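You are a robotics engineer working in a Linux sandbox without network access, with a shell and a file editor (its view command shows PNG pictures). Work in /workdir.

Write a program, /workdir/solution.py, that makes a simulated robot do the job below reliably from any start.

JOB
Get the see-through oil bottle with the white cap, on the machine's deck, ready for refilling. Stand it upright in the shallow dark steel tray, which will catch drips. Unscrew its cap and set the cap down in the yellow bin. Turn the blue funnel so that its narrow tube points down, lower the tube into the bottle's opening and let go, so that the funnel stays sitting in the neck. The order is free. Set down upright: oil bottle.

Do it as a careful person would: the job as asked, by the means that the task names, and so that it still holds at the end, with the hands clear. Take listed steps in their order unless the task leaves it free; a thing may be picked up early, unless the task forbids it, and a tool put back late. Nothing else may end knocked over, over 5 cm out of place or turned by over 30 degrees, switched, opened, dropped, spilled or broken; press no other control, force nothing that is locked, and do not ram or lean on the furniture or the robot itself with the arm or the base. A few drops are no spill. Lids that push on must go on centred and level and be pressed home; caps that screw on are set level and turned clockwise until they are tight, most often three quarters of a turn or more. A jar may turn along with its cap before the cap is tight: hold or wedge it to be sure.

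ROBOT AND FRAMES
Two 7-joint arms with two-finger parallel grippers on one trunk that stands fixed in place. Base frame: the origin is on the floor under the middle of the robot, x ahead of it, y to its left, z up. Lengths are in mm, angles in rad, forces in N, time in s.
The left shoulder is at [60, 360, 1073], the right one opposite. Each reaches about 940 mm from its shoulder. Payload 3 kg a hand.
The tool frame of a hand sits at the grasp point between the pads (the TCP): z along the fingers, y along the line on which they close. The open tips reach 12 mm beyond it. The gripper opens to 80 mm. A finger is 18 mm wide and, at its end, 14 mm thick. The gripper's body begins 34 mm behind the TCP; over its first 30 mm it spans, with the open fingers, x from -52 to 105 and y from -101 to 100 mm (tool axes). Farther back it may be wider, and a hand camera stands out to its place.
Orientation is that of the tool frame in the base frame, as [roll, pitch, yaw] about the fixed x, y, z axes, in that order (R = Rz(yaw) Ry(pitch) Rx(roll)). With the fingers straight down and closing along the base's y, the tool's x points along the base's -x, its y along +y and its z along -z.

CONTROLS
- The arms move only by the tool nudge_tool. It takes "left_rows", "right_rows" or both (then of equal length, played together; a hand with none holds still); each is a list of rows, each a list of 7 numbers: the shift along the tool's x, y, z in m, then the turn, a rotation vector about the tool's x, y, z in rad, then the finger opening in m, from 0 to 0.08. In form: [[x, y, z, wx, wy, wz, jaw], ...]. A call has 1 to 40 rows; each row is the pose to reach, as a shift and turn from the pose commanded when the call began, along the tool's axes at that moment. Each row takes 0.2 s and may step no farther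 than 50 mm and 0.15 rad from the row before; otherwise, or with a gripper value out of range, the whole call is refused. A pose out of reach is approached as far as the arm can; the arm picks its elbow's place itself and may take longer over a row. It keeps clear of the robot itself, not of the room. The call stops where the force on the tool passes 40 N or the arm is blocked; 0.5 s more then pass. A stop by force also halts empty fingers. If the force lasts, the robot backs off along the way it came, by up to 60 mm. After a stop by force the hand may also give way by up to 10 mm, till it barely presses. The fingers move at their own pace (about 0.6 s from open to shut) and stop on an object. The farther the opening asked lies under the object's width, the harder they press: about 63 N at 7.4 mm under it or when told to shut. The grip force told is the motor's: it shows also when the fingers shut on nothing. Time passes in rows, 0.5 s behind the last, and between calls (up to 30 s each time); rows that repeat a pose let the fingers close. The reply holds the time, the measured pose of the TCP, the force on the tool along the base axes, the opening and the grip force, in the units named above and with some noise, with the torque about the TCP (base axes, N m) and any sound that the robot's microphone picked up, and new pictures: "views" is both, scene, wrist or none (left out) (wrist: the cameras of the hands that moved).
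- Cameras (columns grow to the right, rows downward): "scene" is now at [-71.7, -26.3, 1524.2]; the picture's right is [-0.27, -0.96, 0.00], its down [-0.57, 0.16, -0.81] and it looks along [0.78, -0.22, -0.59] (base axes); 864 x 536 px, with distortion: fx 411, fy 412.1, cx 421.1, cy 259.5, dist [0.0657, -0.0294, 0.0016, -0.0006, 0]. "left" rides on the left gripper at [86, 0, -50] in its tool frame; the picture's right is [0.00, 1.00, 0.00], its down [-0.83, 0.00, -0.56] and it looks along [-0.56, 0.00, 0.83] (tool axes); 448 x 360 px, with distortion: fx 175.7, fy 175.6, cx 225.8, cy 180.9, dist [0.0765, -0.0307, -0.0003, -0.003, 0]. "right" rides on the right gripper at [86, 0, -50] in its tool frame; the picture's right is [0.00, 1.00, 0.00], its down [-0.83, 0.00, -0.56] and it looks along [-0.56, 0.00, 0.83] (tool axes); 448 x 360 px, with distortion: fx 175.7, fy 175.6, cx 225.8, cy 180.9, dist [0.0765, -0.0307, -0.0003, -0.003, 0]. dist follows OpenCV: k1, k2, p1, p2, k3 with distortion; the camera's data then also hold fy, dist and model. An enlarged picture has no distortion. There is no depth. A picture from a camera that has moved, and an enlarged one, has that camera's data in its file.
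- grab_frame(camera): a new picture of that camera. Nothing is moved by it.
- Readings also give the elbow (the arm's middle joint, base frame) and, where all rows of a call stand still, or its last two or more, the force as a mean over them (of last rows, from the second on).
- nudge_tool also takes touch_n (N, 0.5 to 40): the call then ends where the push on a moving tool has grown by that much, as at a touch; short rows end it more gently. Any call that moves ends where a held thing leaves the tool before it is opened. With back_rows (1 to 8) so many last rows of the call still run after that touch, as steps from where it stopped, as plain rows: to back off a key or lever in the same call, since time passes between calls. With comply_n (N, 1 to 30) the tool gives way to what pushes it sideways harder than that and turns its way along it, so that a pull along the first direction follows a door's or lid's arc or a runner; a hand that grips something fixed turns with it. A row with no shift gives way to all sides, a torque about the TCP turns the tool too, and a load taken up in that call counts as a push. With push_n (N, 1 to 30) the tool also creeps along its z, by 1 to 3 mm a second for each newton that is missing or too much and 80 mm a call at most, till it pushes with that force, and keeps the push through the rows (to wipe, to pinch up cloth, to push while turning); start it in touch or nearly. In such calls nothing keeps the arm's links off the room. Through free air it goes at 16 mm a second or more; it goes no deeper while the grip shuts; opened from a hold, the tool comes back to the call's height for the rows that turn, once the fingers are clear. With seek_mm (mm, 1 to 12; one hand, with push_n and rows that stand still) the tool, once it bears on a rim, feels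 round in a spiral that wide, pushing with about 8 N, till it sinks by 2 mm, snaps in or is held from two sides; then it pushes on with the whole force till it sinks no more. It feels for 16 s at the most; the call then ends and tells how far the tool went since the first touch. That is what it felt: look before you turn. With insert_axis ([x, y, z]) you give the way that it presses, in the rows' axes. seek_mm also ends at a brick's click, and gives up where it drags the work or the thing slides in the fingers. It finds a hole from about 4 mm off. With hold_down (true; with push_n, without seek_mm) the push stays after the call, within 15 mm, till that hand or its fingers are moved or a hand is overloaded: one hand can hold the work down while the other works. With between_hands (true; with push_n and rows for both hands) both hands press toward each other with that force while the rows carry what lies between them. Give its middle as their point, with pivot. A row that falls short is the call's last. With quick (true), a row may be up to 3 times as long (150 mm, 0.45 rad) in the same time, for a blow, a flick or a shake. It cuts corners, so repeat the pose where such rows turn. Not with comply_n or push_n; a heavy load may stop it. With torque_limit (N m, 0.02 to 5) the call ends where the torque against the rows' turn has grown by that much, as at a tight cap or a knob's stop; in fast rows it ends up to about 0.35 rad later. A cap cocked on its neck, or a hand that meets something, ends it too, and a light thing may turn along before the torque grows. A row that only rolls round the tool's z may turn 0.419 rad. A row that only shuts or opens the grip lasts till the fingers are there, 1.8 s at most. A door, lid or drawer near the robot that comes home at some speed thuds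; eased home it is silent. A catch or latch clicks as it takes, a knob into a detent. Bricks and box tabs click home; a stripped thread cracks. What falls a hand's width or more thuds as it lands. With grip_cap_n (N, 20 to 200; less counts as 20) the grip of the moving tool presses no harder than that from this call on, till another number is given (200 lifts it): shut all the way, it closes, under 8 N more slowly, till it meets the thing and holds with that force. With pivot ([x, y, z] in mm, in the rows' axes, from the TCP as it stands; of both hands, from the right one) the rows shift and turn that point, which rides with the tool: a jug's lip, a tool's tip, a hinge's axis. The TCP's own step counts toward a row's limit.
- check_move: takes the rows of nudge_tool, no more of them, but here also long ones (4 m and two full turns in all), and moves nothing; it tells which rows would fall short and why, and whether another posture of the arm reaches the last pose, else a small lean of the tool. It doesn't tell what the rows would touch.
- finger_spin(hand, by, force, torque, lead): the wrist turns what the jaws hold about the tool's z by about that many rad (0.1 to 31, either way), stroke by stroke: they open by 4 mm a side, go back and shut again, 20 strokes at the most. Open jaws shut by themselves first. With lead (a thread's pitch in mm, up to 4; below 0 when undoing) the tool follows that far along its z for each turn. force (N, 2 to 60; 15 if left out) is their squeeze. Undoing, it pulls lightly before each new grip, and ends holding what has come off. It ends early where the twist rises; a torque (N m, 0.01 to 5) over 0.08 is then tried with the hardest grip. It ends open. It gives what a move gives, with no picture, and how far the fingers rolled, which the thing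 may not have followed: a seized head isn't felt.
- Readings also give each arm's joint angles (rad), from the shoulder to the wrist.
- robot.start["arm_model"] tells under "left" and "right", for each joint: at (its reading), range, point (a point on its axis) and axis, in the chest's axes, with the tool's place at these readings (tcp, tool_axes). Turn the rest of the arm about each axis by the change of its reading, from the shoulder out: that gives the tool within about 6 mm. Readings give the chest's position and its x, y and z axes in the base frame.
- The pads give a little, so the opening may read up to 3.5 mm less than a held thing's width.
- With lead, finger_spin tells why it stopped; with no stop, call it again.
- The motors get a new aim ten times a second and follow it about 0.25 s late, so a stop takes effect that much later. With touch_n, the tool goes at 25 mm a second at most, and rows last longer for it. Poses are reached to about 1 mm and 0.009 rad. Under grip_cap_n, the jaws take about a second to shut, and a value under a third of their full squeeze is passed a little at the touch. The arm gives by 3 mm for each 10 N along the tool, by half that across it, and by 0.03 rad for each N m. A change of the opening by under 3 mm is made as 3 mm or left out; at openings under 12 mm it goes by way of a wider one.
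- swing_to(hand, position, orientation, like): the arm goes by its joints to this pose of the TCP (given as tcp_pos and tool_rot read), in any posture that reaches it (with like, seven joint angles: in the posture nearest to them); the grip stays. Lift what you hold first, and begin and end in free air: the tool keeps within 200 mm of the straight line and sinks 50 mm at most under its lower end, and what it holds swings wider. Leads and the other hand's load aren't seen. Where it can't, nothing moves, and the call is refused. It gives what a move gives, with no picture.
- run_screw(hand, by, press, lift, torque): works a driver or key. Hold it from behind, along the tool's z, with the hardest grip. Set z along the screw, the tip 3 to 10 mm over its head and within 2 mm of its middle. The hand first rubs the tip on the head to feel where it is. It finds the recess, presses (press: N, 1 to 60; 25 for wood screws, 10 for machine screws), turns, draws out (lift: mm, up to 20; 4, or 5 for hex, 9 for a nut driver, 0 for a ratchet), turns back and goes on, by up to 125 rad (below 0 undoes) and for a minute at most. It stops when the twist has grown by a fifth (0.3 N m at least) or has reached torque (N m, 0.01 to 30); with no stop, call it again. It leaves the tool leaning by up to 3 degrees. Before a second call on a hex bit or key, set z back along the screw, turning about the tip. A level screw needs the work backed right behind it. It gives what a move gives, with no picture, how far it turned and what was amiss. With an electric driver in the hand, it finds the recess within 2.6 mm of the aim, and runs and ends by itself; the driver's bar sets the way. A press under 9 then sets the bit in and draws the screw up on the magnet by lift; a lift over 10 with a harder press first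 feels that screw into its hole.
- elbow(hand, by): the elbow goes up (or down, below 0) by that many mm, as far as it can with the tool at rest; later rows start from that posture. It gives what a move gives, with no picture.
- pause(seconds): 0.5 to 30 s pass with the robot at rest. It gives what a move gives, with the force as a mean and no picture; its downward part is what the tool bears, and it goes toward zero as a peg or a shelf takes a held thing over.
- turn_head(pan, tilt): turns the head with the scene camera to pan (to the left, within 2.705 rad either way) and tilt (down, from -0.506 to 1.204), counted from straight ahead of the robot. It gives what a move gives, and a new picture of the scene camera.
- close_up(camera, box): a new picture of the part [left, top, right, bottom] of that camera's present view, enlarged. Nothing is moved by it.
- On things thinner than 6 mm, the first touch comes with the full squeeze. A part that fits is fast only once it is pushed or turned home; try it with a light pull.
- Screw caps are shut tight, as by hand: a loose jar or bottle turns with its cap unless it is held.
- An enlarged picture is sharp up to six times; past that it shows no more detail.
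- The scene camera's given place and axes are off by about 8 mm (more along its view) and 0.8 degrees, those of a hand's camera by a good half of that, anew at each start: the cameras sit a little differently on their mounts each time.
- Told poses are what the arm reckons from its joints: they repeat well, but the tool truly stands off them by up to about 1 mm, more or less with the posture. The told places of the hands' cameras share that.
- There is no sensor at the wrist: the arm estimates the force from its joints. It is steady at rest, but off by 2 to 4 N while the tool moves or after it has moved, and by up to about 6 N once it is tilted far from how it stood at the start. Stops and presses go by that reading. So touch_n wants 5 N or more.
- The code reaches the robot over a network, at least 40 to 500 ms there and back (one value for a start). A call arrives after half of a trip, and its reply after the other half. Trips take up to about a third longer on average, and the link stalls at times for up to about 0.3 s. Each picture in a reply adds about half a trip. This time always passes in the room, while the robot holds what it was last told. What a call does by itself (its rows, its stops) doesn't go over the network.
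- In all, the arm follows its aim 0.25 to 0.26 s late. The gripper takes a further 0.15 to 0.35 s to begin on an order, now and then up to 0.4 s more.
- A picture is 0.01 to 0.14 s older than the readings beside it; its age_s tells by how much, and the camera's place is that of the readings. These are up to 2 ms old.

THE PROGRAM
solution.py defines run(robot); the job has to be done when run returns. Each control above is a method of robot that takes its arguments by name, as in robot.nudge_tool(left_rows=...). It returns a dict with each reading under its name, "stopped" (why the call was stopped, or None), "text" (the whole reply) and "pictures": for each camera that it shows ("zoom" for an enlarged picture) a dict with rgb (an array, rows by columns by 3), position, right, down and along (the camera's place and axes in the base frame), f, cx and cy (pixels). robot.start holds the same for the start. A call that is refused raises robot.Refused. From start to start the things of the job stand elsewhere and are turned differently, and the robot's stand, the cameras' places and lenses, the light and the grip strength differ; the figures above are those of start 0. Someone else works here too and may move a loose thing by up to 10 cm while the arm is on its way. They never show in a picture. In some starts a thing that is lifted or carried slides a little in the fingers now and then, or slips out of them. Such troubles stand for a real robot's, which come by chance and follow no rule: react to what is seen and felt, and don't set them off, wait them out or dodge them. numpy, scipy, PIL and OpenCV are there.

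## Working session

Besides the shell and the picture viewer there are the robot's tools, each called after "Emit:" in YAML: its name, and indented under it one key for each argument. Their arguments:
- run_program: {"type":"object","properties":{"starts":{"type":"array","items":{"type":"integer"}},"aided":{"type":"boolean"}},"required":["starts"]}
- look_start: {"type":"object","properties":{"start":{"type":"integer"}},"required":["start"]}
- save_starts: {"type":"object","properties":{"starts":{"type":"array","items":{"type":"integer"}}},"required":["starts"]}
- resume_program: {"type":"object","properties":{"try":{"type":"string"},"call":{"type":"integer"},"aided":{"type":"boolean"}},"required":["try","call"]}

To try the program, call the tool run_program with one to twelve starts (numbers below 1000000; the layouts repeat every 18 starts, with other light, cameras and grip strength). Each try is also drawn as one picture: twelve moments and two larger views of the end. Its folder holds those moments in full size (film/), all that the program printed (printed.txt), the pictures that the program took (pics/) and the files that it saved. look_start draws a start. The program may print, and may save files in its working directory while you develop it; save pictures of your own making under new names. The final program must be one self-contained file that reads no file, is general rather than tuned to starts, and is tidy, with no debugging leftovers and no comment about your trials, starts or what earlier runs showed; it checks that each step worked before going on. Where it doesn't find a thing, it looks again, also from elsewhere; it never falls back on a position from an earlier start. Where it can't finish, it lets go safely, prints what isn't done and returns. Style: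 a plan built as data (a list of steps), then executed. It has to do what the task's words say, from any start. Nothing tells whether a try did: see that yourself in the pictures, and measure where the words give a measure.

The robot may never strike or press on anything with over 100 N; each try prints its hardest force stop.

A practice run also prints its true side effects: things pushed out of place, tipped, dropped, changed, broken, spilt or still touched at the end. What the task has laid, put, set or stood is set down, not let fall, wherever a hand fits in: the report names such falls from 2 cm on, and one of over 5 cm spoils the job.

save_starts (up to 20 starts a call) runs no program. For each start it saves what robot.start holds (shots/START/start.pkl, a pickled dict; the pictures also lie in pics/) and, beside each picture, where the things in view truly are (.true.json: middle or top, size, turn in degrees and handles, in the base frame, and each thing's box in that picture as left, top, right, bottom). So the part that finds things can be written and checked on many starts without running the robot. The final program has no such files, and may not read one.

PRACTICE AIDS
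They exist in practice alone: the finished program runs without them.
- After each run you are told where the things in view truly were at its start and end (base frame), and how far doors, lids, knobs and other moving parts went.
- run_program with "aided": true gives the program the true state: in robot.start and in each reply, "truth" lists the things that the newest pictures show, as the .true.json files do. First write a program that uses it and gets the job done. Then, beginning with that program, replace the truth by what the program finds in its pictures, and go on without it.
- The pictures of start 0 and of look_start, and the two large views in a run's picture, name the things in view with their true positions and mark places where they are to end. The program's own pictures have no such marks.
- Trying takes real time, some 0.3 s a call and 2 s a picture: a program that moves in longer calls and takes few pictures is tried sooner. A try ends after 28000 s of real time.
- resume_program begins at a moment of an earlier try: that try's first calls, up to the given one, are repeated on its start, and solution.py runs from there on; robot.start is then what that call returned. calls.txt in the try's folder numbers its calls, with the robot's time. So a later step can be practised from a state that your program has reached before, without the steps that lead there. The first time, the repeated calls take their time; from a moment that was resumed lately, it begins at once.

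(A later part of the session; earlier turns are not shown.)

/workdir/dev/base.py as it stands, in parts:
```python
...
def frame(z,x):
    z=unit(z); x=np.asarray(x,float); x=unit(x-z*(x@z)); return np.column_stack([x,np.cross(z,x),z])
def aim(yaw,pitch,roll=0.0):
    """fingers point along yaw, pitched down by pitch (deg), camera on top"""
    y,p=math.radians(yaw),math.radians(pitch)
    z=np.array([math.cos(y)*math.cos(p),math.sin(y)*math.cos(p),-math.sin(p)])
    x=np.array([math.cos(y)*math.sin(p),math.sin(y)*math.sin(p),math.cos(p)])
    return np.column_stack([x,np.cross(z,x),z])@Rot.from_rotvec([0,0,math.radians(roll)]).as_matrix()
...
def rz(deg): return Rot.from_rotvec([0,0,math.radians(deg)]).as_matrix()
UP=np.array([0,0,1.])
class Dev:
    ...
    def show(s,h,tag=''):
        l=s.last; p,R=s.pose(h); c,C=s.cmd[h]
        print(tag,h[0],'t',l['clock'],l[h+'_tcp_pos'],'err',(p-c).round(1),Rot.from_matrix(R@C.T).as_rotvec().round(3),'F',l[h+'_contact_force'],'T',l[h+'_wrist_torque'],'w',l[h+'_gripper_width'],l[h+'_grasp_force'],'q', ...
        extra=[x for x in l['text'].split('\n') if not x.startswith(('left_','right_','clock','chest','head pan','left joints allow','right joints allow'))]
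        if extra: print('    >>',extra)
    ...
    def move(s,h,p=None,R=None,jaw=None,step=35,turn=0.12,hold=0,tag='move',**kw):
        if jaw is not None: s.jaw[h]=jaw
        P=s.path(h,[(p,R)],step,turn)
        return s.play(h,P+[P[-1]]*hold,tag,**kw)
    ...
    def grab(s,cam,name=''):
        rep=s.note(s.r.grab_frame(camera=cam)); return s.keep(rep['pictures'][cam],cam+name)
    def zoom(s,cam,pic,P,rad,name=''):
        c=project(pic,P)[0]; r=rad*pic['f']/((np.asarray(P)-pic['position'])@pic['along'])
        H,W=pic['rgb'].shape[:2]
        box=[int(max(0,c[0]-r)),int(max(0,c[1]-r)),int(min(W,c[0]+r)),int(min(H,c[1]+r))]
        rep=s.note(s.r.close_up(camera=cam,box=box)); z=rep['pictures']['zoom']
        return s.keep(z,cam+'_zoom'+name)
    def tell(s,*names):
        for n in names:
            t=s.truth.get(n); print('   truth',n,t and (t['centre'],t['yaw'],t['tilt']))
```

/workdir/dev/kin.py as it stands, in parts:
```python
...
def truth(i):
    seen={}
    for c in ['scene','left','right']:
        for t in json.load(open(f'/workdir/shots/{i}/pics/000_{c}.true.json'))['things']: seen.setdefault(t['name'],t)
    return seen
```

View /workdir/start0/pics/000_scene.png

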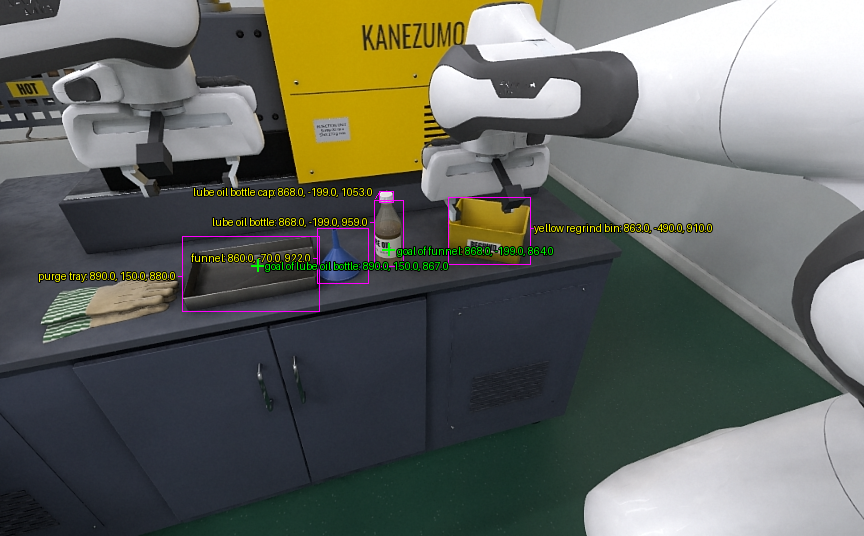

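```bash
cd /workdir/dev; python3 - <<'E'
from kin import *
for i in range(18):
    t=truth(i)
    print(i,*[f"{n.split()[-1]} {t[n]['centre'][:2]} {t[n]['yaw']:.0f} |" if n in t else f'{n} -' for n in ('lube oil bottle','funnel','purge tray','yellow regrind bin','work gloves')])
print(truth(0)['funnel'])
print(truth(0)['yellow regrind bin'])
E
grep -E "^(60 0 0|60 15 0|45 0 0|45 15 -45) " k5.out; cat ../runs/007_start0/printed.txt | head -60; tail -5 ../runs/007_start0/calls.txt
```

```text
0 bottle [868.0, -199.0] -148 | funnel [860.0, -70.0] -90 | tray [890.0, 150.0] 0 | bin [863.0, -490.0] -123 | work gloves -
1 bottle [880.0, -216.0] -148 | funnel [678.0, -183.0] -100 | tray [749.0, 78.0] -91 | bin [842.0, -487.0] -148 | work gloves -
2 bottle [939.0, -290.0] -178 | funnel [762.0, -88.0] -30 | tray [822.0, 140.0] 83 | bin [835.0, -487.0] -174 | work gloves -
3 bottle [889.0, -321.0] -75 | funnel [760.0, -120.0] -90 | tray [838.0, 87.0] -85 | bin [727.0, -504.0] -37 | work gloves -
4 bottle [749.0, -203.0] -124 | funnel [810.0, -70.0] -90 | tray [792.0, 147.0] 85 | bin [878.0, -424.0] -161 | work gloves -
5 bottle [793.0, -277.0] -95 | funnel [945.0, -158.0] -136 | tray [840.0, 150.0] 0 | bin [804.0, -458.0] 115 | work gloves -
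6 bottle [767.0, -259.0] 117 | funnel [933.0, -173.0] 4 | tray [836.0, 69.0] -117 | bin [893.0, -429.0] -83 | work gloves -
7 bottle [675.0, -261.0] -45 | funnel [900.0, -158.0] 94 | tray [772.0, 174.0] -95 | bin [832.0, -497.0] 50 | work gloves -
8 bottle [909.0, -129.0] -6 | funnel [760.0, -70.0] -90 | tray [790.0, 150.0] 0 | bin [805.0, -499.0] -74 | work gloves -
9 bottle [692.0, -79.0] 68 | funnel [877.0, -119.0] -29 | tray [851.0, 109.0] -86 | bin [744.0, -347.0] -5 | work gloves -
10 bottle [900.0, -132.0] 120 | funnel [760.0, -70.0] -90 | tray [760.0, 165.0] -81 | bin [742.0, -408.0] 124 | work gloves -
11 bottle [743.0, -326.0] -16 | funnel [766.0, -135.0] 118 | tray [790.0, 200.0] 0 | bin [760.0, -529.0] 32 | work gloves -
12 bottle [948.0, -171.0] 87 | funnel [810.0, -20.0] -90 | tray [891.0, 176.0] -87 | bin [828.0, -356.0] 97 | work gloves -
13 bottle [778.0, -368.0] -9 | funnel [941.0, -236.0] 39 | tray [840.0, 150.0] 0 | bin [941.0, -451.0] 79 | work gloves -
14 bottle [810.0, -251.0] 126 | funnel [860.0, -120.0] -90 | tray [890.0, 100.0] 0 | bin [919.0, -591.0] -45 | work gloves -
15 bottle [888.0, -201.0] -73 | funnel [746.0, -148.0] 89 | tray [840.0, 150.0] 0 | bin [916.0, -460.0] 8 | work gloves -
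16 bottle [925.0, -218.0] 98 | funnel [778.0, -155.0] 89 | tray [808.0, 179.0] -86 | bin [837.0, -448.0] 54 | work gloves -
17 bottle [929.0, -105.0] 11 | funnel [810.0, -120.0] -90 | tray [840.0, 100.0] 0 | bin [803.0, -560.0] -86 | work gloves -
{'name': 'funnel', 'centre': [860.0, -70.0, 922.0], 'size': [135.0, 115.0, 125.0], 'yaw': -90.0, 'tilt': 0, 'foot_top_z': [860.0, 985.0], 'box': [317, 228, 368, 283]}
{'name': 'yellow regrind bin', 'centre': [863.0, -490.0, 910.0], 'size': [200.0, 160.0, 100.0], 'yaw': -123.0, 'tilt': 0, 'foot_top_z': [860.0, 960.0], 'box': [448, 197, 530, 264]}
45 0 0 mouth [0.5  0.5  0.71] b 240 1 mR 0.54 mL 0.74 cl 67 lowL 1039 lowR 1007 [-0.2  -0.9  -0.38] [(1.21, 0.54), (1.23, 0.74), (1.34, 1.54)]
45 0 0 mouth [0.5  0.5  0.71] b 240 -1 mR 0.54 mL 0.82 cl 67 lowL 1039 lowR 1007 [-0.2  -0.9  -0.38] [(1.25, 0.5), (0.8, 0.8), (0.0, 1.51)]
45 0 0 mouth [0.5  0.5  0.71] b 270 1 mR 0.54 mL 1.01 cl 66 lowL 1075 lowR 1007 [-0.   -0.82 -0.58] [(1.21, 0.47), (1.23, 0.59), (1.34, 1.04)]
45 0 0 mouth [0.5  0.5  0.71] b 270 -1 mR 0.54 mL 1.02 cl 66 lowL 1091 lowR 1007 [-0.   -0.82 -0.58] [(1.25, 0.48), (0.81, 0.7), (0.0, 1.06)]
45 0 0 mouth [0.5  0.5  0.71] b 300 1 mR 0.54 mL 1.05 cl 68 lowL 1114 lowR 1007 [ 0.09 -0.62 -0.78] [(1.21, 1.17), (1.23, 0.48), (1.34, 0.73)]
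45 15 -45 mouth [0.22 0.93 0.3 ] b 0 1 mR 0.96 mL 1.12 cl 38 lowL 1117 lowR 1029 [ 0.25 -0.74 -0.63] [(1.21, 1.83), (1.23, 1.15), (1.34, 0.97)]
45 15 -45 mouth [0.22 0.93 0.3 ] b 240 -1 mR 0.96 mL 0.62 cl 67 lowL 954 lowR 1029 [-0.08 -0.96  0.28] [(1.26, 1.04), (0.76, 1.62), (0.07, 2.31)]
45 15 -45 mouth [0.22 0.93 0.3 ] b 270 -1 mR 0.96 mL 0.94 cl 66 lowL 993 lowR 1029 [ 0.18 -0.97  0.15] [(1.26, 1.31), (0.77, 1.61), (0.04, 2.08)]
45 15 -45 mouth [0.22 0.93 0.3 ] b 300 1 mR 0.96 mL 0.63 cl 68 lowL 1013 lowR 1029 [ 0.35 -0.93 -0.1 ] [(1.23, 0.93), (1.23, 1.1), (1.34, 1.6)]
45 15 -45 mouth [0.22 0.93 0.3 ] b 300 -1 mR 0.96 mL 1.03 cl 68 lowL 1059 lowR 1029 [ 0.35 -0.93 -0.1 ] [(1.26, 1.35), (0.79, 1.63), (0.01, 1.94)]
45 15 -45 mouth [0.22 0.93 0.3 ] b 330 1 mR 0.96 mL 0.87 cl 51 lowL 1060 lowR 1029 [ 0.37 -0.85 -0.38] [(1.23, 0.83), (1.23, 1.03), (1.34, 1.39)]
45 15 -45 mouth [0.22 0.93 0.3 ] b 330 -1 mR 0.96 mL 0.63 cl 51 lowL 1108 lowR 1029 [ 0.37 -0.85 -0.38] [(1.25, 0.89), (0.8, 1.17), (0.0, 1.52)]
60 0 0 mouth [0.35 0.61 0.71] b 210 1 mR 0.95 mL 0.57 cl 71 lowL 1004 lowR 1007 [-0.22 -0.95 -0.23] [(1.25, 0.69), (1.23, 1.13), (1.33, 1.9)]
60 0 0 mouth [0.35 0.61 0.71] b 210 -1 mR 0.95 mL 0.70 cl 71 lowL 1004 lowR 1007 [-0.22 -0.95 -0.23] [(1.25, 0.62), (0.79, 1.11), (0.0, 1.89)]
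60 0 0 mouth [0.35 0.61 0.71] b 240 1 mR 0.95 mL 0.91 cl 67 lowL 1039 lowR 1007 [ 0.04 -0.93 -0.38] [(1.24, 0.53), (1.23, 0.76), (1.34, 1.55)]
60 0 0 mouth [0.35 0.61 0.71] b 240 -1 mR 0.95 mL 1.06 cl 67 lowL 1039 lowR 1007 [ 0.04 -0.93 -0.38] [(1.25, 0.66), (0.8, 0.96), (0.0, 1.57)]
60 0 0 mouth [0.35 0.61 0.71] b 270 1 mR 0.95 mL 1.12 cl 66 lowL 1075 lowR 1007 [ 0.21 -0.79 -0.58] [(1.23, 0.6), (1.23, 0.62), (1.34, 0.99)]
60 0 0 mouth [0.35 0.61 0.71] b 270 -1 mR 0.95 mL 0.91 cl 66 lowL 1091 lowR 1007 [ 0.21 -0.79 -0.58] [(1.25, 0.59), (0.81, 0.75), (0.0, 1.12)]
60 0 0 mouth [0.35 0.61 0.71] b 300 1 mR 0.95 mL 1.14 cl 68 lowL 1114 lowR 1007 [ 0.24 -0.57 -0.78] [(1.22, 1.44), (1.23, 0.76), (1.34, 0.66)]
60 15 0 mouth [0.43 0.75 0.5 ] b 210 1 mR 1.11 mL 0.47 cl 71 lowL 988 lowR 1042 [-0.23 -0.97  0.02] [(1.25, 0.79), (1.23, 1.19), (1.33, 1.94)]
60 15 0 mouth [0.43 0.75 0.5 ] b 210 -1 mR 1.11 mL 0.64 cl 71 lowL 988 lowR 1042 [-0.23 -0.97  0.02] [(1.26, 0.76), (0.77, 1.17), (0.0, 1.94)]
60 15 0 mouth [0.43 0.75 0.5 ] b 240 1 mR 1.11 mL 0.83 cl 67 lowL 1022 lowR 1042 [ 0.   -0.99 -0.16] [(1.23, 0.74), (1.23, 0.96), (1.33, 1.64)]
60 15 0 mouth [0.43 0.75 0.5 ] b 240 -1 mR 1.11 mL 1.00 cl 67 lowL 1033 lowR 1042 [ 0.   -0.99 -0.16] [(1.25, 0.87), (0.79, 1.18), (0.0, 1.62)]
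60 15 0 mouth [0.43 0.75 0.5 ] b 270 1 mR 1.11 mL 1.07 cl 66 lowL 1052 lowR 1042 [ 0.14 -0.9  -0.41] [(1.22, 0.66), (1.23, 0.89), (1.34, 1.28)]
60 15 0 mouth [0.43 0.75 0.5 ] b 270 -1 mR 1.11 mL 0.99 cl 66 lowL 1095 lowR 1042 [ 0.14 -0.9  -0.41] [(1.25, 0.72), (0.81, 1.01), (0.0, 1.36)]
60 15 0 mouth [0.43 0.75 0.5 ] b 300 1 mR 1.11 mL 1.12 cl 68 lowL 1102 lowR 1042 [ 0.15 -0.74 -0.66] [(1.21, 1.33), (1.23, 0.64), (1.34, 0.93)]
 l t 101.7 [842.5, 58.0, 962.4] err [0. 0. 0.] [0. 0. 0.] F [0.8, -1.0, -6.0] T [0.13, 0.23, 0.04] w 70.8 61.9 q [0.09, 0.96, 0.18, 1.25, 1.74, 1.01, 0.86]
    >> ['taken']
move r t 102.8 [841.9, 51.9, 1111.6] err [0.1 0.2 0.3] [0. 0. 0.] F [-0.7, 2.5, 0.6] T [-0.11, -0.08, -0.18] w 32.7 63.5 q [0.14, 1.03, 0.65, 0.75, -0.0, 0.86, -0.79]
move r t 105.1 [759.8, -150.1, 1130.7] err [-0.2 -0.1  0.7] [-0.001 -0.001  0.003] F [-0.7, 2.4, 1.1] T [0.03, 0.07, -0.3] w 32.7 63.0 q [-0.22, 0.28, 0.56, 1.9, 0.18, 0.24, -0.43]
move l t 108.5 [842.7, 58.0, 954.5] err [0.2 0.  7.1] [ 0.002 -0.001  0.001] F [-0.9, 0.5, -2.1] T [0.16, 0.12, 0.28] w 70.8 62.9 q [0.09, 0.97, 0.19, 1.24, 1.74, 1.01, 0.85]
    >> ["stopped in row 8 (left hand): the force on the tool changed by as much as was asked; the commanded pose now lies on the row's line, as far along as the tool got"]
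   RESYNC stopped in row 8 (left hand): the force on the tool changed by as much as was asked; the commanded pose now lies on the row's line, as far along as the tool got
move l t 110.2 [842.8, 58.0, 954.6] err [0.1 0.  0.1] [-0.     0.001  0.001] F [-1.1, 0.4, -2.1] T [0.06, 0.1, 0.27] w 80.1 0.0 q [0.09, 0.97, 0.19, 1.24, 1.74, 1.01, 0.86]
move l t 112.3 [811.7, 141.6, 960.2] err [-0.5 -0.9 -0.1] [-0.     0.     0.002] F [-0.7, 0.0, -0.9] T [0.27, 0.26, 0.31] w 80.1 0.0 q [-0.05, 0.82, 0.18, 1.5, 1.72, 1.13, 0.78]
move l t 115.5 [772.1, 201.5, 1080.1] err [-0.1 -1.  -0.2] [-0.002  0.001  0.001] F [0.1, 0.1, 0.0] T [0.11, 0.15, 0.02] w 80.1 0.1 q [0.12, 0.42, -0.05, 1.64, 1.05, 0.96, 1.42]
   truth lube oil bottle ([847.0, 50.0, 963.0], -125.0, 0)
   truth lube oil bottle cap ([762.0, -149.0, 1135.0], 117.0, 2)
move r t 118.8 [820.7, -480.0, 1041.9] err [0.7 0.  1.9] [0.002 0.002 0.004] F [-0.5, 1.2, -0.1] T [0.01, 0.01, -0.05] w 32.4 60.5 q [-0.24, 0.6, 0.1, 1.36, -0.07, 0.92, 0.03]
move r t 120.9 [820.7, -479.7, 1040.8] err [0.7 0.3 0.8] [0.001 0.002 0.006] F [0.0, 0.9, 0.3] T [-0.06, 0.13, -0.1] w 60.3 0.0 q [-0.23, 0.6, 0.1, 1.37, -0.07, 0.92, 0.03]
    >> ['heard: thud']
   truth lube oil bottle ([847.0, 50.0, 963.0], -125.0, 0)
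   truth lube oil bottle cap ([940.0, -444.0, 881.0], -171.0, 90)
83 116.0 s close_up
84 118.8 s nudge_tool
85 119.0 s grab_frame
86 120.9 s nudge_tool
87 121.1 s grab_frame
```

```bash
cd /workdir; cat > dev/e6.py <<'E'
B,C,F,TR,BIN='lube oil bottle','lube oil bottle cap','funnel','purge tray','yellow regrind bin'
def run(robot):
    d=Dev(robot)
    print('arm_model' in robot.start, list(robot.start))
    AL=math.radians(35)
    d.move('right',[760,-350,1150],aim(10,45,180),jaw=50)
    d.move('left',[700,250,1200],aim(-60,40))
    d.grab('right'); d.tell(F)
    f=np.array([860,-70,960.]); R=aim(15,45,180)
    d.move('right',f-100*R[:,2],R)
    pic=d.grab('right'); d.zoom('right',pic,f-[0,0,40],100)
    d.move('right',f,step=20)
    d.move('right',jaw=0,hold=3)
    d.grab('right'); d.tell(F)
    d.move('right',f+[-40,-40,150],hold=2)
    pic=d.grab('right'); d.tell(F)
    u=R.T@UP; r0=R.T@[0,-1,0]
    RR=aim(60,15,0); a=RR@u; meet=np.array([780,-130,1130.]); pr=meet+100*a
    d.move('right',pr+[0,-30,30],aim(40,45,90))
    d.move('right',pr,RR,hold=2)
    pic=d.grab('right'); d.tell(F)
    pic=d.grab('scene'); d.zoom('scene',pic,meet+50*a,120)
    e1=np.array([1,0,-1])/2**.5; ey=np.array([0,1.,0])
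    print('tab beta',math.degrees(math.atan2(r0@ey,r0@e1)))
    beta=math.radians(285); r=RR@(e1*math.cos(beta)+ey*math.sin(beta))
    g=a*math.cos(AL)-r*math.sin(AL); pl=meet+56*r+12*g; RL=frame(g,np.cross(a,r))
    d.move('left',pl-90*g,RL,jaw=30)
    pic=d.grab('left'); d.tell(F)
    d.move('left',pl,step=15)
    pic=d.grab('left'); d.tell(F)
    d.move('left',jaw=0,hold=3); d.show('right')
    pic=d.grab('left'); d.tell(F)
    d.move('right',jaw=50,hold=2); d.show('left')
    d.move('right',pr-70*RR[:,2],step=20)
    pic=d.grab('left'); d.tell(F)
    d.move('right',pr-70*RR[:,2]+[0,-100,0])
    b=np.array(d.truth[B]['centre']); 
    rf=-rz(-40)@[1,0,0]; gf=-UP*math.cos(AL)-rf*math.sin(AL); RF=frame(gf,np.cross(-UP,rf))
    top=np.array([b[0],b[1],1058.])
    off=56*rf+12*gf+[0,0,125]
    d.move('left',pl+[0,0,80])
    d.move('left',top+off+[0,0,30],RF,hold=2)
    pic=d.grab('left'); d.tell(F,B)
    pic=d.grab('right')
    pic=d.grab('scene'); d.zoom('scene',pic,top+[0,0,50],120); d.tell(F,B)
E
cat dev/base.py dev/e6.py > solution.py
```

```text
(no output)
```

Emit:
resume_program:
  try: "007_start0"
  call: 87
  aided: true

```text
start 0: the program ran to its end; ended at 162 s after 32 calls; force stops 0; side effects: funnel on the floor; oil bottle/cap was dropped, not set down; funnel was dropped, not set down; picture: runs/008_start0/film.png
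truly, at the start (base frame, mm): lube oil bottle middle [868.0, -199.0, 959.0], turned -148.0 degrees; purge tray middle [890.0, 150.0, 880.0], turned 0.0 degrees; yellow regrind bin middle [863.0, -490.0, 910.0], turned -123.0 degrees; funnel middle [860.0, -70.0, 922.0], turned -90.0 degrees; oil bottle top [868.0, -199.0, 864.0], turned -148.0 degrees; lube oil bottle cap middle [868.0, -199.0, 1053.0], turned -148.0 degrees
truly, at the end (base frame, mm): lube oil bottle middle [847.0, 50.0, 963.0], turned -125.0 degrees; purge tray middle [890.0, 150.0, 880.0], turned 0.0 degrees; yellow regrind bin middle [863.0, -490.0, 910.0], turned -123.0 degrees; funnel middle [364.0, -235.0, 25.0], turned 127.0 degrees; oil bottle top [847.0, 50.0, 868.0], turned -125.0 degrees
-0.2  0. ] [-0.001 -0.009 -0.001] F [1.0, -0.7, -0.2] T [0.17, 0.21, 0.05] w 0.0 45.5 q [1.38, 0.75, -1.68, 1.79, 1.58, 1.48, 2.07]
 r t 154.1 [737.6, -204.7, 1080.1] err [0.9 0.3 0.1] [ 0.001  0.005 -0.009] F [-0.4, 3.0, -0.5] T [0.19, -0.16, -0.03] w 16.2 62.4 q [-1.11, 1.72, 1.62, 1.96, -1.2, 0.42, -3.64]
   truth funnel ([746.0, -173.0, 1100.0], 157.0, 120)
move r t 156.1 [737.6, -204.7, 1080.2] err [0.9 0.3 0.2] [-0.007  0.006 -0.009] F [-0.4, 3.0, -0.2] T [0.25, -0.19, -0.07] w 50.1 0.1 q [-1.11, 1.72, 1.62, 1.96, -1.21, 0.42, -3.64]
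    >> ['heard: thud, thud, thud']
 l t 156.1 [702.8, 179.6, 1194.1] err [ 0.  -0.2  0. ] [-0.001 -0.009 -0.001] F [1.1, -0.6, 0.0] T [0.18, 0.24, 0.05] w 0.0 45.6 q [1.38, 0.75, -1.68, 1.79, 1.58, 1.48, 2.07]
    >> ['heard: thud, thud, thud']
move r t 157.9 [723.3, -225.3, 1087.5] err [ 20.4  38.3 -10.6] [-0.006  0.003 -0.013] F [-1.7, 2.5, 1.4] T [0.08, 0.01, -0.17] w 50.1 0.1 q [-1.18, 1.72, 1.63, 2.02, -1.19, 0.44, -3.64]
    >> ['right hand out of reach, approached as far as the arm can: row 2 (row 2: joint 2, 7 at its end (1 is at the shoulder); short by 9.0 mm and 0.017 rad)']
   RESYNC None
   truth funnel ([364.0, -235.0, 25.0], 127.0, 113)
move r t 159.2 [720.1, -241.6, 1089.6] err [ 17.2 122.   -8.5] [-0.002  0.011 -0.015] F [2.5, 2.0, 1.3] T [0.09, 0.15, 0.24] w 50.1 0.1 q [-1.22, 1.72, 1.64, 2.04, -1.18, 0.45, -3.64]
    >> ['right hand out of reach, approached as far as the arm can: row 1 (row 1: joint 2, 7 at its end (1 is at the shoulder); short by 11.0 mm and 0.017 rad)']
   RESYNC None
move l t 160.1 [702.4, 177.8, 1194.1] err [-29.1 297.  -22. ] [-0.002 -0.009 -0.002] F [0.5, 0.0, -1.2] T [-0.07, 0.1, 0.01] w 0.0 45.3 q [1.39, 0.72, -1.66, 1.79, 1.56, 1.45, 2.07]
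    >> ['left hand out of reach, approached as far as the arm can: row 1 (row 1: joint 7 at its end (1 is at the shoulder); short by 32.0 mm and 0.0 rad)']
   RESYNC None
move l t 161.0 [702.5, 177.9, 1193.9] err [-106.9   96.3   -9.3] [ 0.272 -0.684 -1.175] F [0.7, -0.1, -1.3] T [-0.07, 0.11, 0.0] w 0.0 45.9 q [1.39, 0.72, -1.66, 1.79, 1.56, 1.45, 2.07]
    >> ['left hand out of reach, approached as far as the arm can: row 1 (row 1: joint 7 at its end (1 is at the shoulder); short by 12.0 mm and 0.122 rad)']
   RESYNC None
   truth funnel ([364.0, -235.0, 25.0], 127.0, 113)
   truth lube oil bottle ([847.0, 50.0, 963.0], -125.0, 0)
   truth funnel ([364.0, -235.0, 25.0], 127.0, 113)
   truth lube oil bottle ([847.0, 50.0, 963.0], -125.0, 0)
```

```bash
cd /workdir; cut -c1-260 runs/008_start0/printed.txt | head -40; ls runs/008_start0
```

```text
True ['stopped', 'text', 'clock', 'left_tcp_pos', 'left_tool_rot', 'left_contact_force', 'left_wrist_torque', 'left_gripper_width', 'left_grasp_force', 'left_joint angles', 'left_elbow', 'right_tcp_pos', 'right_tool_rot', 'right_contact_force', 'right_wrist_to
move r t 123.3 [760.6, -350.1, 1149.2] err [ 0.6 -0.1 -0.8] [-0.004 -0.001 -0.005] F [-2.8, 1.0, 0.4] T [0.05, -0.15, -0.11] w 50.4 0.1 q [-0.32, 0.15, 0.36, 2.0, 0.25, 0.23, -0.38]
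move l t 125.2 [699.6, 250.0, 1199.9] err [-0.4  0.  -0.1] [-0.004  0.     0.002] F [0.6, 0.0, 0.0] T [0.04, 0.13, 0.03] w 80.1 0.0 q [0.12, 0.04, -0.09, 1.89, 0.96, 0.93, 1.63]
   truth funnel ([860.0, -70.0, 922.0], -90.0, 0)
move r t 127.9 [793.2, -88.4, 1030.7] err [ 1.5 -0.1 -0. ] [-0.006 -0.    -0.008] F [-0.6, 2.2, 0.8] T [0.04, 0.09, -0.3] w 50.4 0.1 q [0.42, 0.53, -0.1, 1.75, -0.28, 0.09, 0.37]
move r t 130.3 [861.0, -70.4, 960.4] err [ 1.  -0.4  0.4] [-0.004  0.001 -0.006] F [-0.7, 1.7, 1.6] T [0.08, 0.0, -0.13] w 50.4 0.0 q [0.37, 0.85, -0.05, 1.39, -0.24, 0.13, 0.32]
move r t 132.1 [861.1, -70.2, 960.1] err [ 1.1 -0.2  0.1] [-0.004 -0.001  0.001] F [0.8, 4.0, 0.4] T [-0.15, 0.03, -0.42] w 16.2 62.8 q [0.36, 0.85, -0.04, 1.39, -0.24, 0.13, 0.31]
   truth funnel ([863.0, -80.0, 923.0], -90.0, 0)
move r t 134.5 [820.6, -110.0, 1110.0] err [0.6 0.  0. ] [-0.005  0.     0.   ] F [-1.3, 2.5, -0.3] T [0.03, -0.08, -0.14] w 16.2 63.0 q [0.27, 0.48, 0.05, 1.61, -0.2, 0.27, 0.21]
   truth funnel ([822.0, -120.0, 1073.0], -90.0, 0)
move r t 138.7 [737.5, -234.7, 1110.5] err [0.8 0.3 0.5] [-0.     0.002 -0.001] F [0.9, 1.2, 0.0] T [0.18, 0.16, 0.0] w 16.2 63.1 q [-1.1, 0.63, 1.36, 2.01, -0.43, 0.33, -1.91]
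move r t 143.7 [737.6, -204.8, 1080.2] err [0.9 0.2 0.2] [ 0.001  0.005 -0.009] F [1.0, 1.8, 0.3] T [0.14, -0.08, 0.1] w 16.2 63.0 q [-1.11, 1.72, 1.62, 1.96, -1.2, 0.42, -3.64]
   truth funnel ([746.0, -173.0, 1100.0], 157.0, 120)
tab beta -75.0
move l t 149.7 [701.4, 195.1, 1197.1] err [-15.5 239.8  12.6] [ 0.668 -1.774 -1.339] F [0.2, -1.1, 0.8] T [0.2, 0.16, 0.12] w 30.3 0.1 q [1.32, 0.91, -1.77, 1.79, 1.71, 1.66, 2.07]
    >> ['left hand out of reach, approached as far as the arm can: row 5 (row 5: joint 7 at its end (1 is at the shoulder); short by 5.0 mm and 0.087 rad)']
   RESYNC None
   truth funnel ([746.0, -173.0, 1100.0], 157.0, 120)
move l t 151.8 [702.8, 179.8, 1194.1] err [-28.7 299.   58. ] [0.001 0.002 0.   ] F [0.9, -0.3, 0.0] T [0.15, 0.22, 0.07] w 30.3 0.1 q [1.38, 0.75, -1.67, 1.78, 1.58, 1.49, 2.08]
    >> ['left hand out of reach, approached as far as the arm can: row 2 (row 2: joint 7 at its end (1 is at the shoulder); short by 15.0 mm and 0.0 rad)']
   RESYNC None
   truth funnel ([746.0, -173.0, 1100.0], 157.0, 120)
move l t 154.1 [702.8, 179.6, 1194.1] err [ 0.  -0.2  0. ] [-0.001 -0.009 -0.001] F [1.0, -0.7, -0.2] T [0.17, 0.21, 0.05] w 0.0 45.5 q [1.38, 0.75, -1.68, 1.79, 1.58, 1.48, 2.07]
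 r t 154.1 [737.6, -204.7, 1080.1] err [0.9 0.3 0.1] [ 0.001  0.005 -0.009] F [-0.4, 3.0, -0.5] T [0.19, -0.16, -0.03] w 16.2 62.4 q [-1.11, 1.72, 1.62, 1.96, -1.2, 0.42, -3.64]
   truth funnel ([746.0, -173.0, 1100.0], 157.0, 120)
move r t 156.1 [737.6, -204.7, 1080.2] err [0.9 0.3 0.2] [-0.007  0.006 -0.009] F [-0.4, 3.0, -0.2] T [0.25, -0.19, -0.07] w 50.1 0.1 q [-1.11, 1.72, 1.62, 1.96, -1.21, 0.42, -3.64]
    >> ['heard: thud, thud, thud']
 l t 156.1 [702.8, 179.6, 1194.1] err [ 0.  -0.2  0. ] [-0.001 -0.009 -0.001] F [1.1, -0.6, 0.0] T [0.18, 0.24, 0.05] w 0.0 45.6 q [1.38, 0.75, -1.68, 1.79, 1.58, 1.48, 2.07]
    >> ['heard: thud, thud, thud']
move r t 157.9 [723.3, -225.3, 1087.5] err [ 20.4  38.3 -10.6] [-0.006  0.003 -0.013] F [-1.7, 2.5, 1.4] T [0.08, 0.01, -0.17] w 50.1 0.1 q [-1.18, 1.72, 1.63, 2.02, -1.19, 0.44, -3.64]
    >> ['right hand out of reach, approached as far as the arm can: row 2 (row 2: joint 2, 7 at its end (1 is at the shoulder); short by 9.0 mm and 0.017 rad)']
   RESYNC None
   truth funnel ([364.0, -235.0, 25.0], 127.0, 113)
move r t 159.2 [720.1, -241.6, 1089.6] err [ 17.2 122.   -8.5] [-0.002  0.011 -0.015] F [2.5, 2.0, 1.3] T [0.09, 0.15, 0.24] w 50.1 0.1 q [-1.22, 1.72, 1.64, 2.04, -1.18, 0.45, -3.64]
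    >> ['right hand out of reach, approached as far as the arm can: row 1 (row 1: joint 2, 7 at its end (1 is at the shoulder); short by 11.0 mm and 0.017 rad)']
   RESYNC None
move l t 160.1 [702.4, 177.8, 1194.1] err [-29.1 297.  -22. ] [-0.002 -0.009 -0.002] F [0.5, 0.0, -1.2] T [-0.07, 0.1, 0.01] w 0.0 45.3 q [1.39, 0.72, -1.66, 1.79, 1.56, 1.45, 2.07]
    >> ['left hand out of reach, approached as far as the arm can: row 1 (row 1: joint 7 at its end (1 is at the shoulder); short by 32.0 mm and 0.0 rad)']
   RESYNC None
move l t 161.0 [702.5, 177.9, 1193.9] err [-106.9   96.3   -9.3] [ 0.272 -0.684 -1.175] F [0.7, -0.1, -1.3] T [-0.07, 0.11, 0.0] w 0.0 45.9 q [1.39, 0.72, -1.66, 1.79, 1.56, 1.45, 2.07]
calls.txt
film
film.png
pics
printed.txt
solution.py
v01_right.pkl
v01_right.png
v02_right.pkl
v02_right.png
v03_right_zoom.pkl
v03_right_zoom.png
v04_right.pkl
v04_right.png
v05_right.pkl
v05_right.png
v06_right.pkl
v06_right.png
v07_scene.pkl
v07_scene.png
v08_scene_zoom.pkl
v08_scene_zoom.png
v09_left.pkl
v09_left.png
v10_left.pkl
v10_left.png
v11_left.pkl
v11_left.png
v12_left.pkl
v12_left.png
v13_left.pkl
v13_left.png
v14_right.pkl
v14_right.png
v15_scene.pkl
v15_scene.png
v16_scene_zoom.pkl
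v16_scene_zoom.png
```

View /workdir/runs/008_start0/film.png

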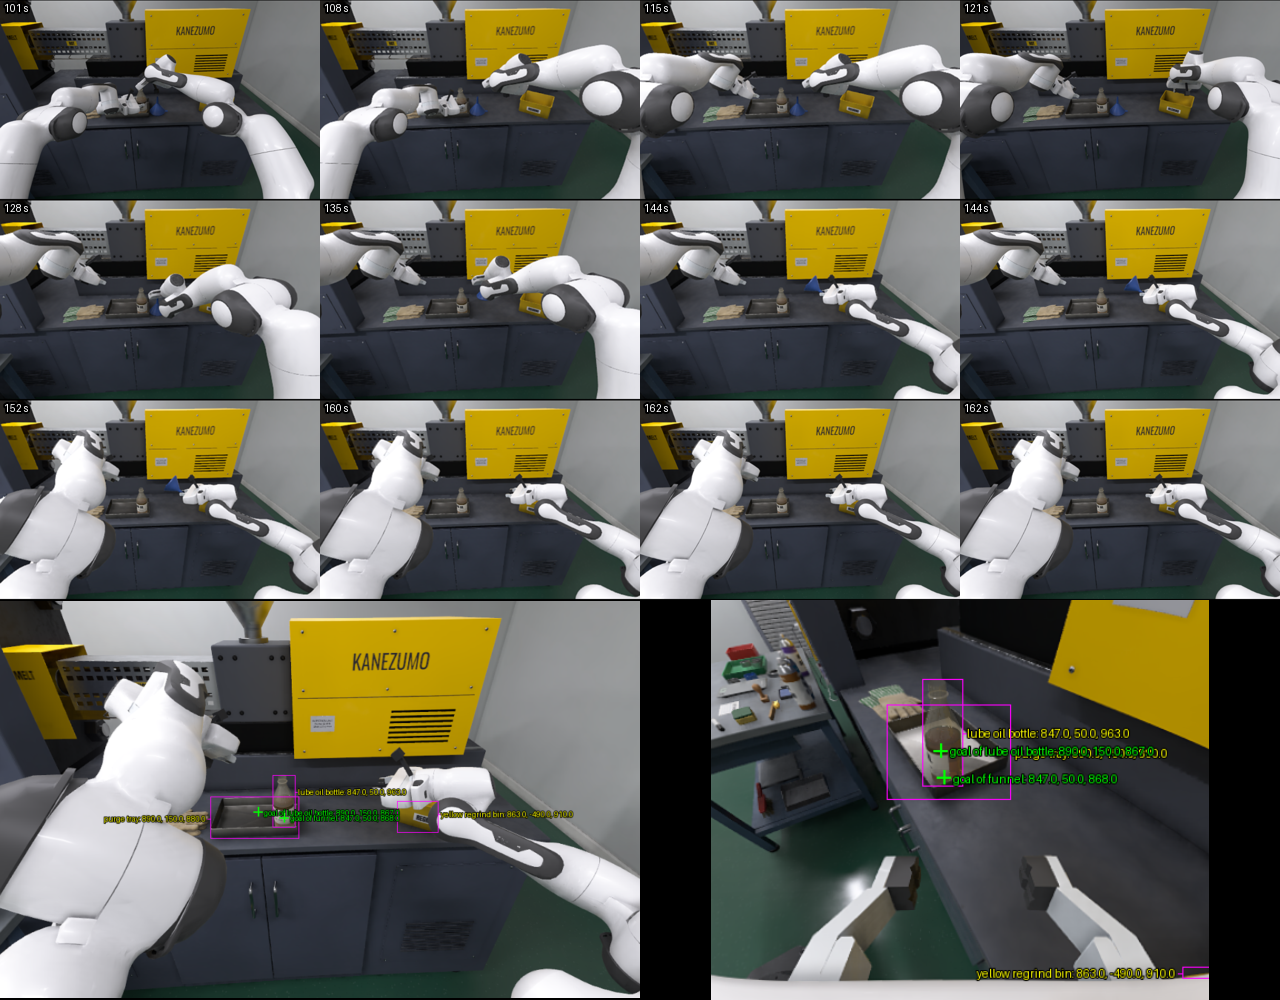

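```bash
cd /workdir; python3 - <<'E'
import pickle,pprint
s=pickle.load(open('shots/0/start.pkl','rb'))
print(list(s))
pprint.pprint(s['arm_model'],width=170,compact=True)
print(s['text'])
print({k:v for k,v in s['pictures']['left'].items() if k!='rgb'})
E
cat > dev/e7.py <<'E'
def run(robot):
    r=robot.check_move(right_rows=[[0,0,0.1,0,0,0,0.08],[0,0,0.1,0,0,3.0,0.08],[-0.7,0,0.1,0,0,3.0,0.08]])
    print({k:v for k,v in r.items() if not k.startswith(('left_','right_'))})
    r=robot.check_move(right_rows=[[0,0,0.1,0,0,0,0.08],[0,0,0.1,0,0,-1.0,0.08]])
    print({k:v for k,v in r.items()})
    r=robot.check_move(right_rows=[[0,0.45,0.0,0,0,0,0.08]])
    print({k:v for k,v in r.items()})
    r=robot.nudge_tool(right_rows=[[0,0.01,0.0,0,0,0,0.08]],views='wrist')
    print({k:(v if k!='pictures' else {c:{a:b for a,b in p.items() if a!='rgb'} for c,p in v.items()}) for k,v in r.items()})
    r=robot.elbow(hand='right',by=50); print(r['text'])
E
cp dev/e7.py solution.py
```

```text
['stopped', 'text', 'clock', 'left_tcp_pos', 'left_tool_rot', 'left_contact_force', 'left_wrist_torque', 'left_gripper_width', 'left_grasp_force', 'left_joint angles', 'left_elbow', 'right_tcp_pos', 'right_tool_rot', 'right_contact_force', 'right_wrist_torque', 'right_gripper_width', 'right_grasp_force', 'right_joint angles', 'right_elbow', 'chest position', 'chest axes', 'head pan, tilt', 'pictures', 'arm_model']
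{'left': {'at': [0.38083, -0.13579, 0.09058, 1.66487, 0.01257, 1.61181, 0.47054],
          'axis': [[0.0, 0.0, -1.0], [0.3717, 0.9284, 0.0], [0.1257, -0.0503, -0.9908], [0.4533, 0.8913, 0.0122], [-0.8903, 0.4534, -0.0411], [0.4538, 0.8911, -0.0003],
                   [0.0001, 0.0003, 1.0]],
          'point': [[60.0, 360.0, 0.0], [60.0, 360.0, 0.0], [20.3, 375.9, 313.1], [93.1, 338.7, 324.2], [431.5, 165.2, 422.4], [431.5, 165.2, 422.4],
                    [509.9, 125.3, 315.4]],
          'range': [[-2.86234, 2.86234], [-1.72788, 1.72788], [-2.86234, 2.86234], [0.10472, 3.03687], [-2.86234, 2.86234], [-0.57596, 3.12414], [-3.64774, 2.07694]],
          'slides': [False, False, False, False, False, False, False],
          'tcp': [509.9, 125.2, 215.4],
          'tool_axes': [[-1.0, 0.0006, 0.0001], [0.0006, 1.0, -0.0003], [-0.0001, -0.0003, -1.0]]},
 'right': {'at': [0.06754, -0.38066, 0.07697, 2.14606, 0.02932, 1.37532, 0.13334],
           'axis': [[0.0, 0.0, 1.0], [-0.0674, 0.9977, 0.0], [-0.3708, -0.0251, 0.9284], [-0.1384, 0.99, -0.0286], [0.9723, 0.1303, -0.1942], [-0.1328, 0.9911, 0.0002],
                    [0.0, 0.0002, -1.0]],
           'point': [[60.0, -360.0, 0.0], [60.0, -360.0, 0.0], [-57.2, -367.9, 293.4], [18.6, -356.4, 323.9], [407.5, -301.9, 330.3], [407.5, -301.9, 330.3],
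                     [494.7, -290.2, 223.3]],
           'range': [[-2.86234, 2.86234], [-1.72788, 1.72788], [-2.86234, 2.86234], [0.10472, 3.03687], [-2.86234, 2.86234], [-0.57596, 3.12414], [-3.64774, 2.07694]],
           'slides': [False, False, False, False, False, False, False],
           'tcp': [494.7, -290.2, 123.3],
           'tool_axes': [[-1.0, 0.0001, 0.0], [0.0001, 1.0, 0.0002], [0.0, 0.0002, -1.0]]}}
clock: 0.0
left_tcp_pos: [509.9, 125.3, 1288.4]
left_tool_rot: [-3.141, 0.0, -3.142]
left_contact_force: [0.0, 0.0, 0.0]
left_wrist_torque: [0.0, 0.0, 0.0]
left_gripper_width: 80.1
left_grasp_force: 0.0
left_joint angles: [0.38, -0.136, 0.091, 1.665, 0.012, 1.613, 0.471]
left_elbow: [93.1, 338.9, 1396.9]
right_tcp_pos: [494.7, -290.2, 1196.4]
right_tool_rot: [3.142, 0.0, -3.141]
right_contact_force: [0.0, 0.0, 0.0]
right_wrist_torque: [0.0, 0.0, 0.0]
right_gripper_width: 80.1
right_grasp_force: 0.1
right_joint angles: [0.068, -0.38, 0.077, 2.147, 0.03, 1.375, 0.133]
right_elbow: [19.0, -356.0, 1397.0]
chest position: [0.1, 0.0, 1072.9]
chest axes: [[1.0, 0.0, 0.0], [0.0, 1.0, 0.0], [0.0, 0.0, 1.0]]
head pan, tilt: [-0.278, 0.628]
{'position': array([ 425.1,  125.3, 1339.4]), 'right': array([ 3.e-04,  1.e+00, -1.e-03]), 'down': array([8.272e-01, 4.000e-04, 5.620e-01]), 'along': array([ 0.5619, -0.001 , -0.8272]), 'f': 175.7, 'cx': 225.8, 'cy': 180.9, 'fy': 175.6, 'dist': array([ 0.0765, -0.0307, -0.0003, -0.003 ,  0.    ]), 'model': 'radial', 'age_s': 0.044}
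```

Emit:
run_program:
  starts: [0]
  aided: true

```text
start 0: the program ran to its end; ended at 3 s after 5 calls; force stops 0; side effects: none; picture: runs/009_start0/film.png
truly, at the start (base frame, mm): lube oil bottle middle [868.0, -199.0, 959.0], turned -148.0 degrees; purge tray middle [890.0, 150.0, 880.0], turned 0.0 degrees; yellow regrind bin middle [863.0, -490.0, 910.0], turned -123.0 degrees; funnel middle [860.0, -70.0, 922.0], turned -90.0 degrees; oil bottle top [868.0, -199.0, 864.0], turned -148.0 degrees; lube oil bottle cap middle [868.0, -199.0, 1053.0], turned -148.0 degrees
truly, at the end (base frame, mm): lube oil bottle middle [868.0, -199.0, 959.0], turned -148.0 degrees; purge tray middle [890.0, 150.0, 880.0], turned 0.0 degrees; yellow regrind bin middle [863.0, -490.0, 910.0], turned -123.0 degrees; funnel middle [860.0, -70.0, 922.0], turned -90.0 degrees; oil bottle top [868.0, -199.0, 864.0], turned -148.0 degrees; lube oil bottle cap middle [868.0, -199.0, 1053.0], turned -148.0 degrees
 -3.141], 'right_contact_force': [0.2, 0.9, 0.6], 'right_wrist_torque': [0.09, 0.02, -0.03], 'right_gripper_width': 80.1, 'right_grasp_force': 0.0, 'right_joint angles': [0.073, -0.375, 0.091, 2.142, 0.033, 1.375, 0.152], 'right_elbow': [19.9, -356.0, 1397.0], "right joints allow a turn about the tool's z of": [2.094, -4.014], 'chest position': [0.1, -0.1, 1072.9], 'chest axes': [[1.0, 0.0, 0.0], [0.0, 1.0, 0.0001], [0.0, -0.0001, 1.0]], 'head pan, tilt': [-0.278, 0.628], 'truth': [{'name': 'lube oil bottle', 'centre': [868.0, -199.0, 959.0], 'size': [72.0, 72.0, 198.0], 'yaw': -148.0, 'tilt': 0, 'foot_top_z': [860.0, 1058.0]}, {'name': 'purge tray', 'centre': [890.0, 150.0, 880.0], 'size': [200.0, 300.0, 40.0], 'yaw': 0.0,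 'tilt': 0, 'foot_top_z': [860.0, 900.0]}, {'name': 'yellow regrind bin', 'centre': [863.0, -490.0, 910.0], 'size': [200.0, 160.0, 100.0], 'yaw': -123.0, 'tilt': 0, 'foot_top_z': [860.0, 960.0]}, {'name': 'funnel', 'centre': [860.0, -70.0, 922.0], 'size': [135.0, 115.0, 125.0], 'yaw': -90.0, 'tilt': 0, 'foot_top_z': [860.0, 985.0]}, {'name': 'oil bottle', 'top': [868.0, -199.0, 864.0], 'size': [49.0, 49.0], 'yaw': -148.0}, {'name': 'lube oil bottle cap', 'centre': [868.0, -199.0, 1053.0], 'size': [34.0, 34.0, 16.0], 'yaw': -148.0, 'tilt': 0, 'foot_top_z': [1045.0, 1061.0]}], 'pictures': {'right': {'position': array([ 409. , -280.1, 1246.2]), 'right': array([-3.0e-04,  1.0e+00, -1.1e-03]), 'down': array([8.272e-01, 8.000e-04, 5.619e-01]), 'along': array([ 5.619e-01, -8.000e-04, -8.272e-01]), 'f': 175.7, 'cx': 225.8, 'cy': 180.9, 'fy': 175.6, 'dist': array([ 0.0765, -0.0307, -0.0003, -0.003 ,  0.    ]), 'model': 'radial', 'age_s': 0.023}}}
clock: 2.5
left_tcp_pos: [509.9, 125.2, 1288.4]
left_tool_rot: [-3.141, 0.0, -3.142]
left_contact_force: [-0.1, 0.0, -0.3]
left_wrist_torque: [0.01, 0.03, 0.0]
left_gripper_width: 80.1
left_grasp_force: 0.1
left_joint angles: [0.38, -0.136, 0.091, 1.665, 0.012, 1.613, 0.471]
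left_elbow: [93.1, 338.9, 1396.9]
right_tcp_pos: [494.8, -280.3, 1196.4]
right_tool_rot: [3.142, 0.0, -3.141]
right_contact_force: [0.3, 1.1, 0.6]
right_wrist_torque: [0.06, 0.03, -0.03]
right_gripper_width: 80.1
right_grasp_force: 0.0
right_joint angles: [0.075, -0.375, 0.089, 2.142, 0.033, 1.375, 0.152]
right_elbow: [19.9, -356.0, 1397.0]
right hand out of reach, approached as far as the arm can: row 1
chest position: [0.1, 0.0, 1072.9]
chest axes: [[1.0, 0.0, 0.0], [0.0, 1.0, 0.0], [0.0, 0.0, 1.0]]
head pan, tilt: [-0.278, 0.628]
```

```bash
cd /workdir; head -3 runs/009_start0/printed.txt | cut -c1-1500; cat runs/009_start0/calls.txt
```

```text
{'stopped': None, 'text': 'right hand would fall short: row 2, 3 (row 2: joint 2, 7 at its end (1 is at the shoulder); short by 1.0 mm and 0.105 rad; no clear posture reaches the last pose from here)', 'right hand would fall short': 'row 2, 3 (row 2: joint 2, 7 at its end (1 is at the shoulder); short by 1.0 mm and 0.105 rad; no clear posture reaches the last pose from here)', 'truth': [{'name': 'lube oil bottle', 'centre': [868.0, -199.0, 959.0], 'size': [72.0, 72.0, 198.0], 'yaw': -148.0, 'tilt': 0, 'foot_top_z': [860.0, 1058.0]}, {'name': 'purge tray', 'centre': [890.0, 150.0, 880.0], 'size': [200.0, 300.0, 40.0], 'yaw': 0.0, 'tilt': 0, 'foot_top_z': [860.0, 900.0]}, {'name': 'yellow regrind bin', 'centre': [863.0, -490.0, 910.0], 'size': [200.0, 160.0, 100.0], 'yaw': -123.0, 'tilt': 0, 'foot_top_z': [860.0, 960.0]}, {'name': 'funnel', 'centre': [860.0, -70.0, 922.0], 'size': [135.0, 115.0, 125.0], 'yaw': -90.0, 'tilt': 0, 'foot_top_z': [860.0, 985.0]}, {'name': 'oil bottle', 'top': [868.0, -199.0, 864.0], 'size': [49.0, 49.0], 'yaw': -148.0}, {'name': 'lube oil bottle cap', 'centre': [868.0, -199.0, 1053.0], 'size': [34.0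, 34.0, 16.0], 'yaw': -148.0, 'tilt': 0, 'foot_top_z': [1045.0, 1061.0]}], 'pictures': {}}
{'stopped': None, 'text': 'every row is in reach', 'every row is in reach': '', 'truth': [{'name': 'lube oil bottle', 'centre': [868.0, -199.0, 959.0], 'size': [72.0, 72.0, 198.0], 'yaw': -148.0, 'tilt': 0, 'foot_top_z': [860.0, 1058.0]}, {'name': 'purge tray', 'centre': [890.0, 150.0, 880.0], 'size': [200.0, 300.0, 40.0], 'yaw': 0.0, 'tilt': 0, 'foot_top_z': [860.0, 900.0]}, {'name': 'yellow regrind bin', 'centre': [863.0, -490.0, 910.0], 'size': [200.0, 160.0, 100.0], 'yaw': -123.0, 'tilt': 0, 'foot_top_z': [860.0, 960.0]}, {'name': 'funnel', 'centre': [860.0, -70.0, 922.0], 'size': [135.0, 115.0, 125.0], 'yaw': -90.0, 'tilt': 0, 'foot_top_z': [860.0, 985.0]}, {'name': 'oil bottle', 'top': [868.0, -199.0, 864.0], 'size': [49.0, 49.0], 'yaw': -148.0}, {'name': 'lube oil bottle cap', 'centre': [868.0, -199.0, 1053.0], 'size': [34.0, 34.0, 16.0], 'yaw': -148.0, 'tilt': 0, 'foot_top_z': [1045.0, 1061.0]}], 'pictures': {}}
{'stopped': None, 'text': 'right hand would fall short: row 1 (row 1: the arm would meet the other arm; short by 184.0 mm and 0.0 rad; no clear posture reaches the last pose from here)', 'right hand would fall short': 'row 1 (row 1: the arm would meet the other arm; short by 184.0 mm and 0.0 rad; no clear posture reaches the last pose from here)', 'truth': [{'name': 'lube oil bottle', 'centre': [868.0, -199.0, 959.0], 'size': [72.0, 72.0, 198.0], 'yaw': -148.0, 'tilt': 0, 'foot_top_z': [860.0, 1058.0]}, {'name': 'purge tray', 'centre': [890.0, 150.0, 880.0], 'size': [200.0, 300.0, 40.0], 'yaw': 0.0, 'tilt': 0, 'foot_top_z': [860.0, 900.0]}, {'name': 'yellow regrind bin', 'centre': [863.0, -490.0, 910.0], 'size': [200.0, 160.0, 100.0], 'yaw': -123.0, 'tilt': 0, 'foot_top_z':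 [860.0, 960.0]}, {'name': 'funnel', 'centre': [860.0, -70.0, 922.0], 'size': [135.0, 115.0, 125.0], 'yaw': -90.0, 'tilt': 0, 'foot_top_z': [860.0, 985.0]}, {'name': 'oil bottle', 'top': [868.0, -199.0, 864.0], 'size': [49.0, 49.0], 'yaw': -148.0}, {'name': 'lube oil bottle cap', 'centre': [868.0, -199.0, 1053.0], 'size': [34.0, 34.0, 16.0], 'yaw': -148.0, 'tilt': 0, 'foot_top_z': [1045.0, 1061.0]}], 'pictures': {}}
1 0.2 s check_move
2 0.3 s check_move
3 0.5 s check_move
4 1.4 s nudge_tool
5 2.5 s elbow
```

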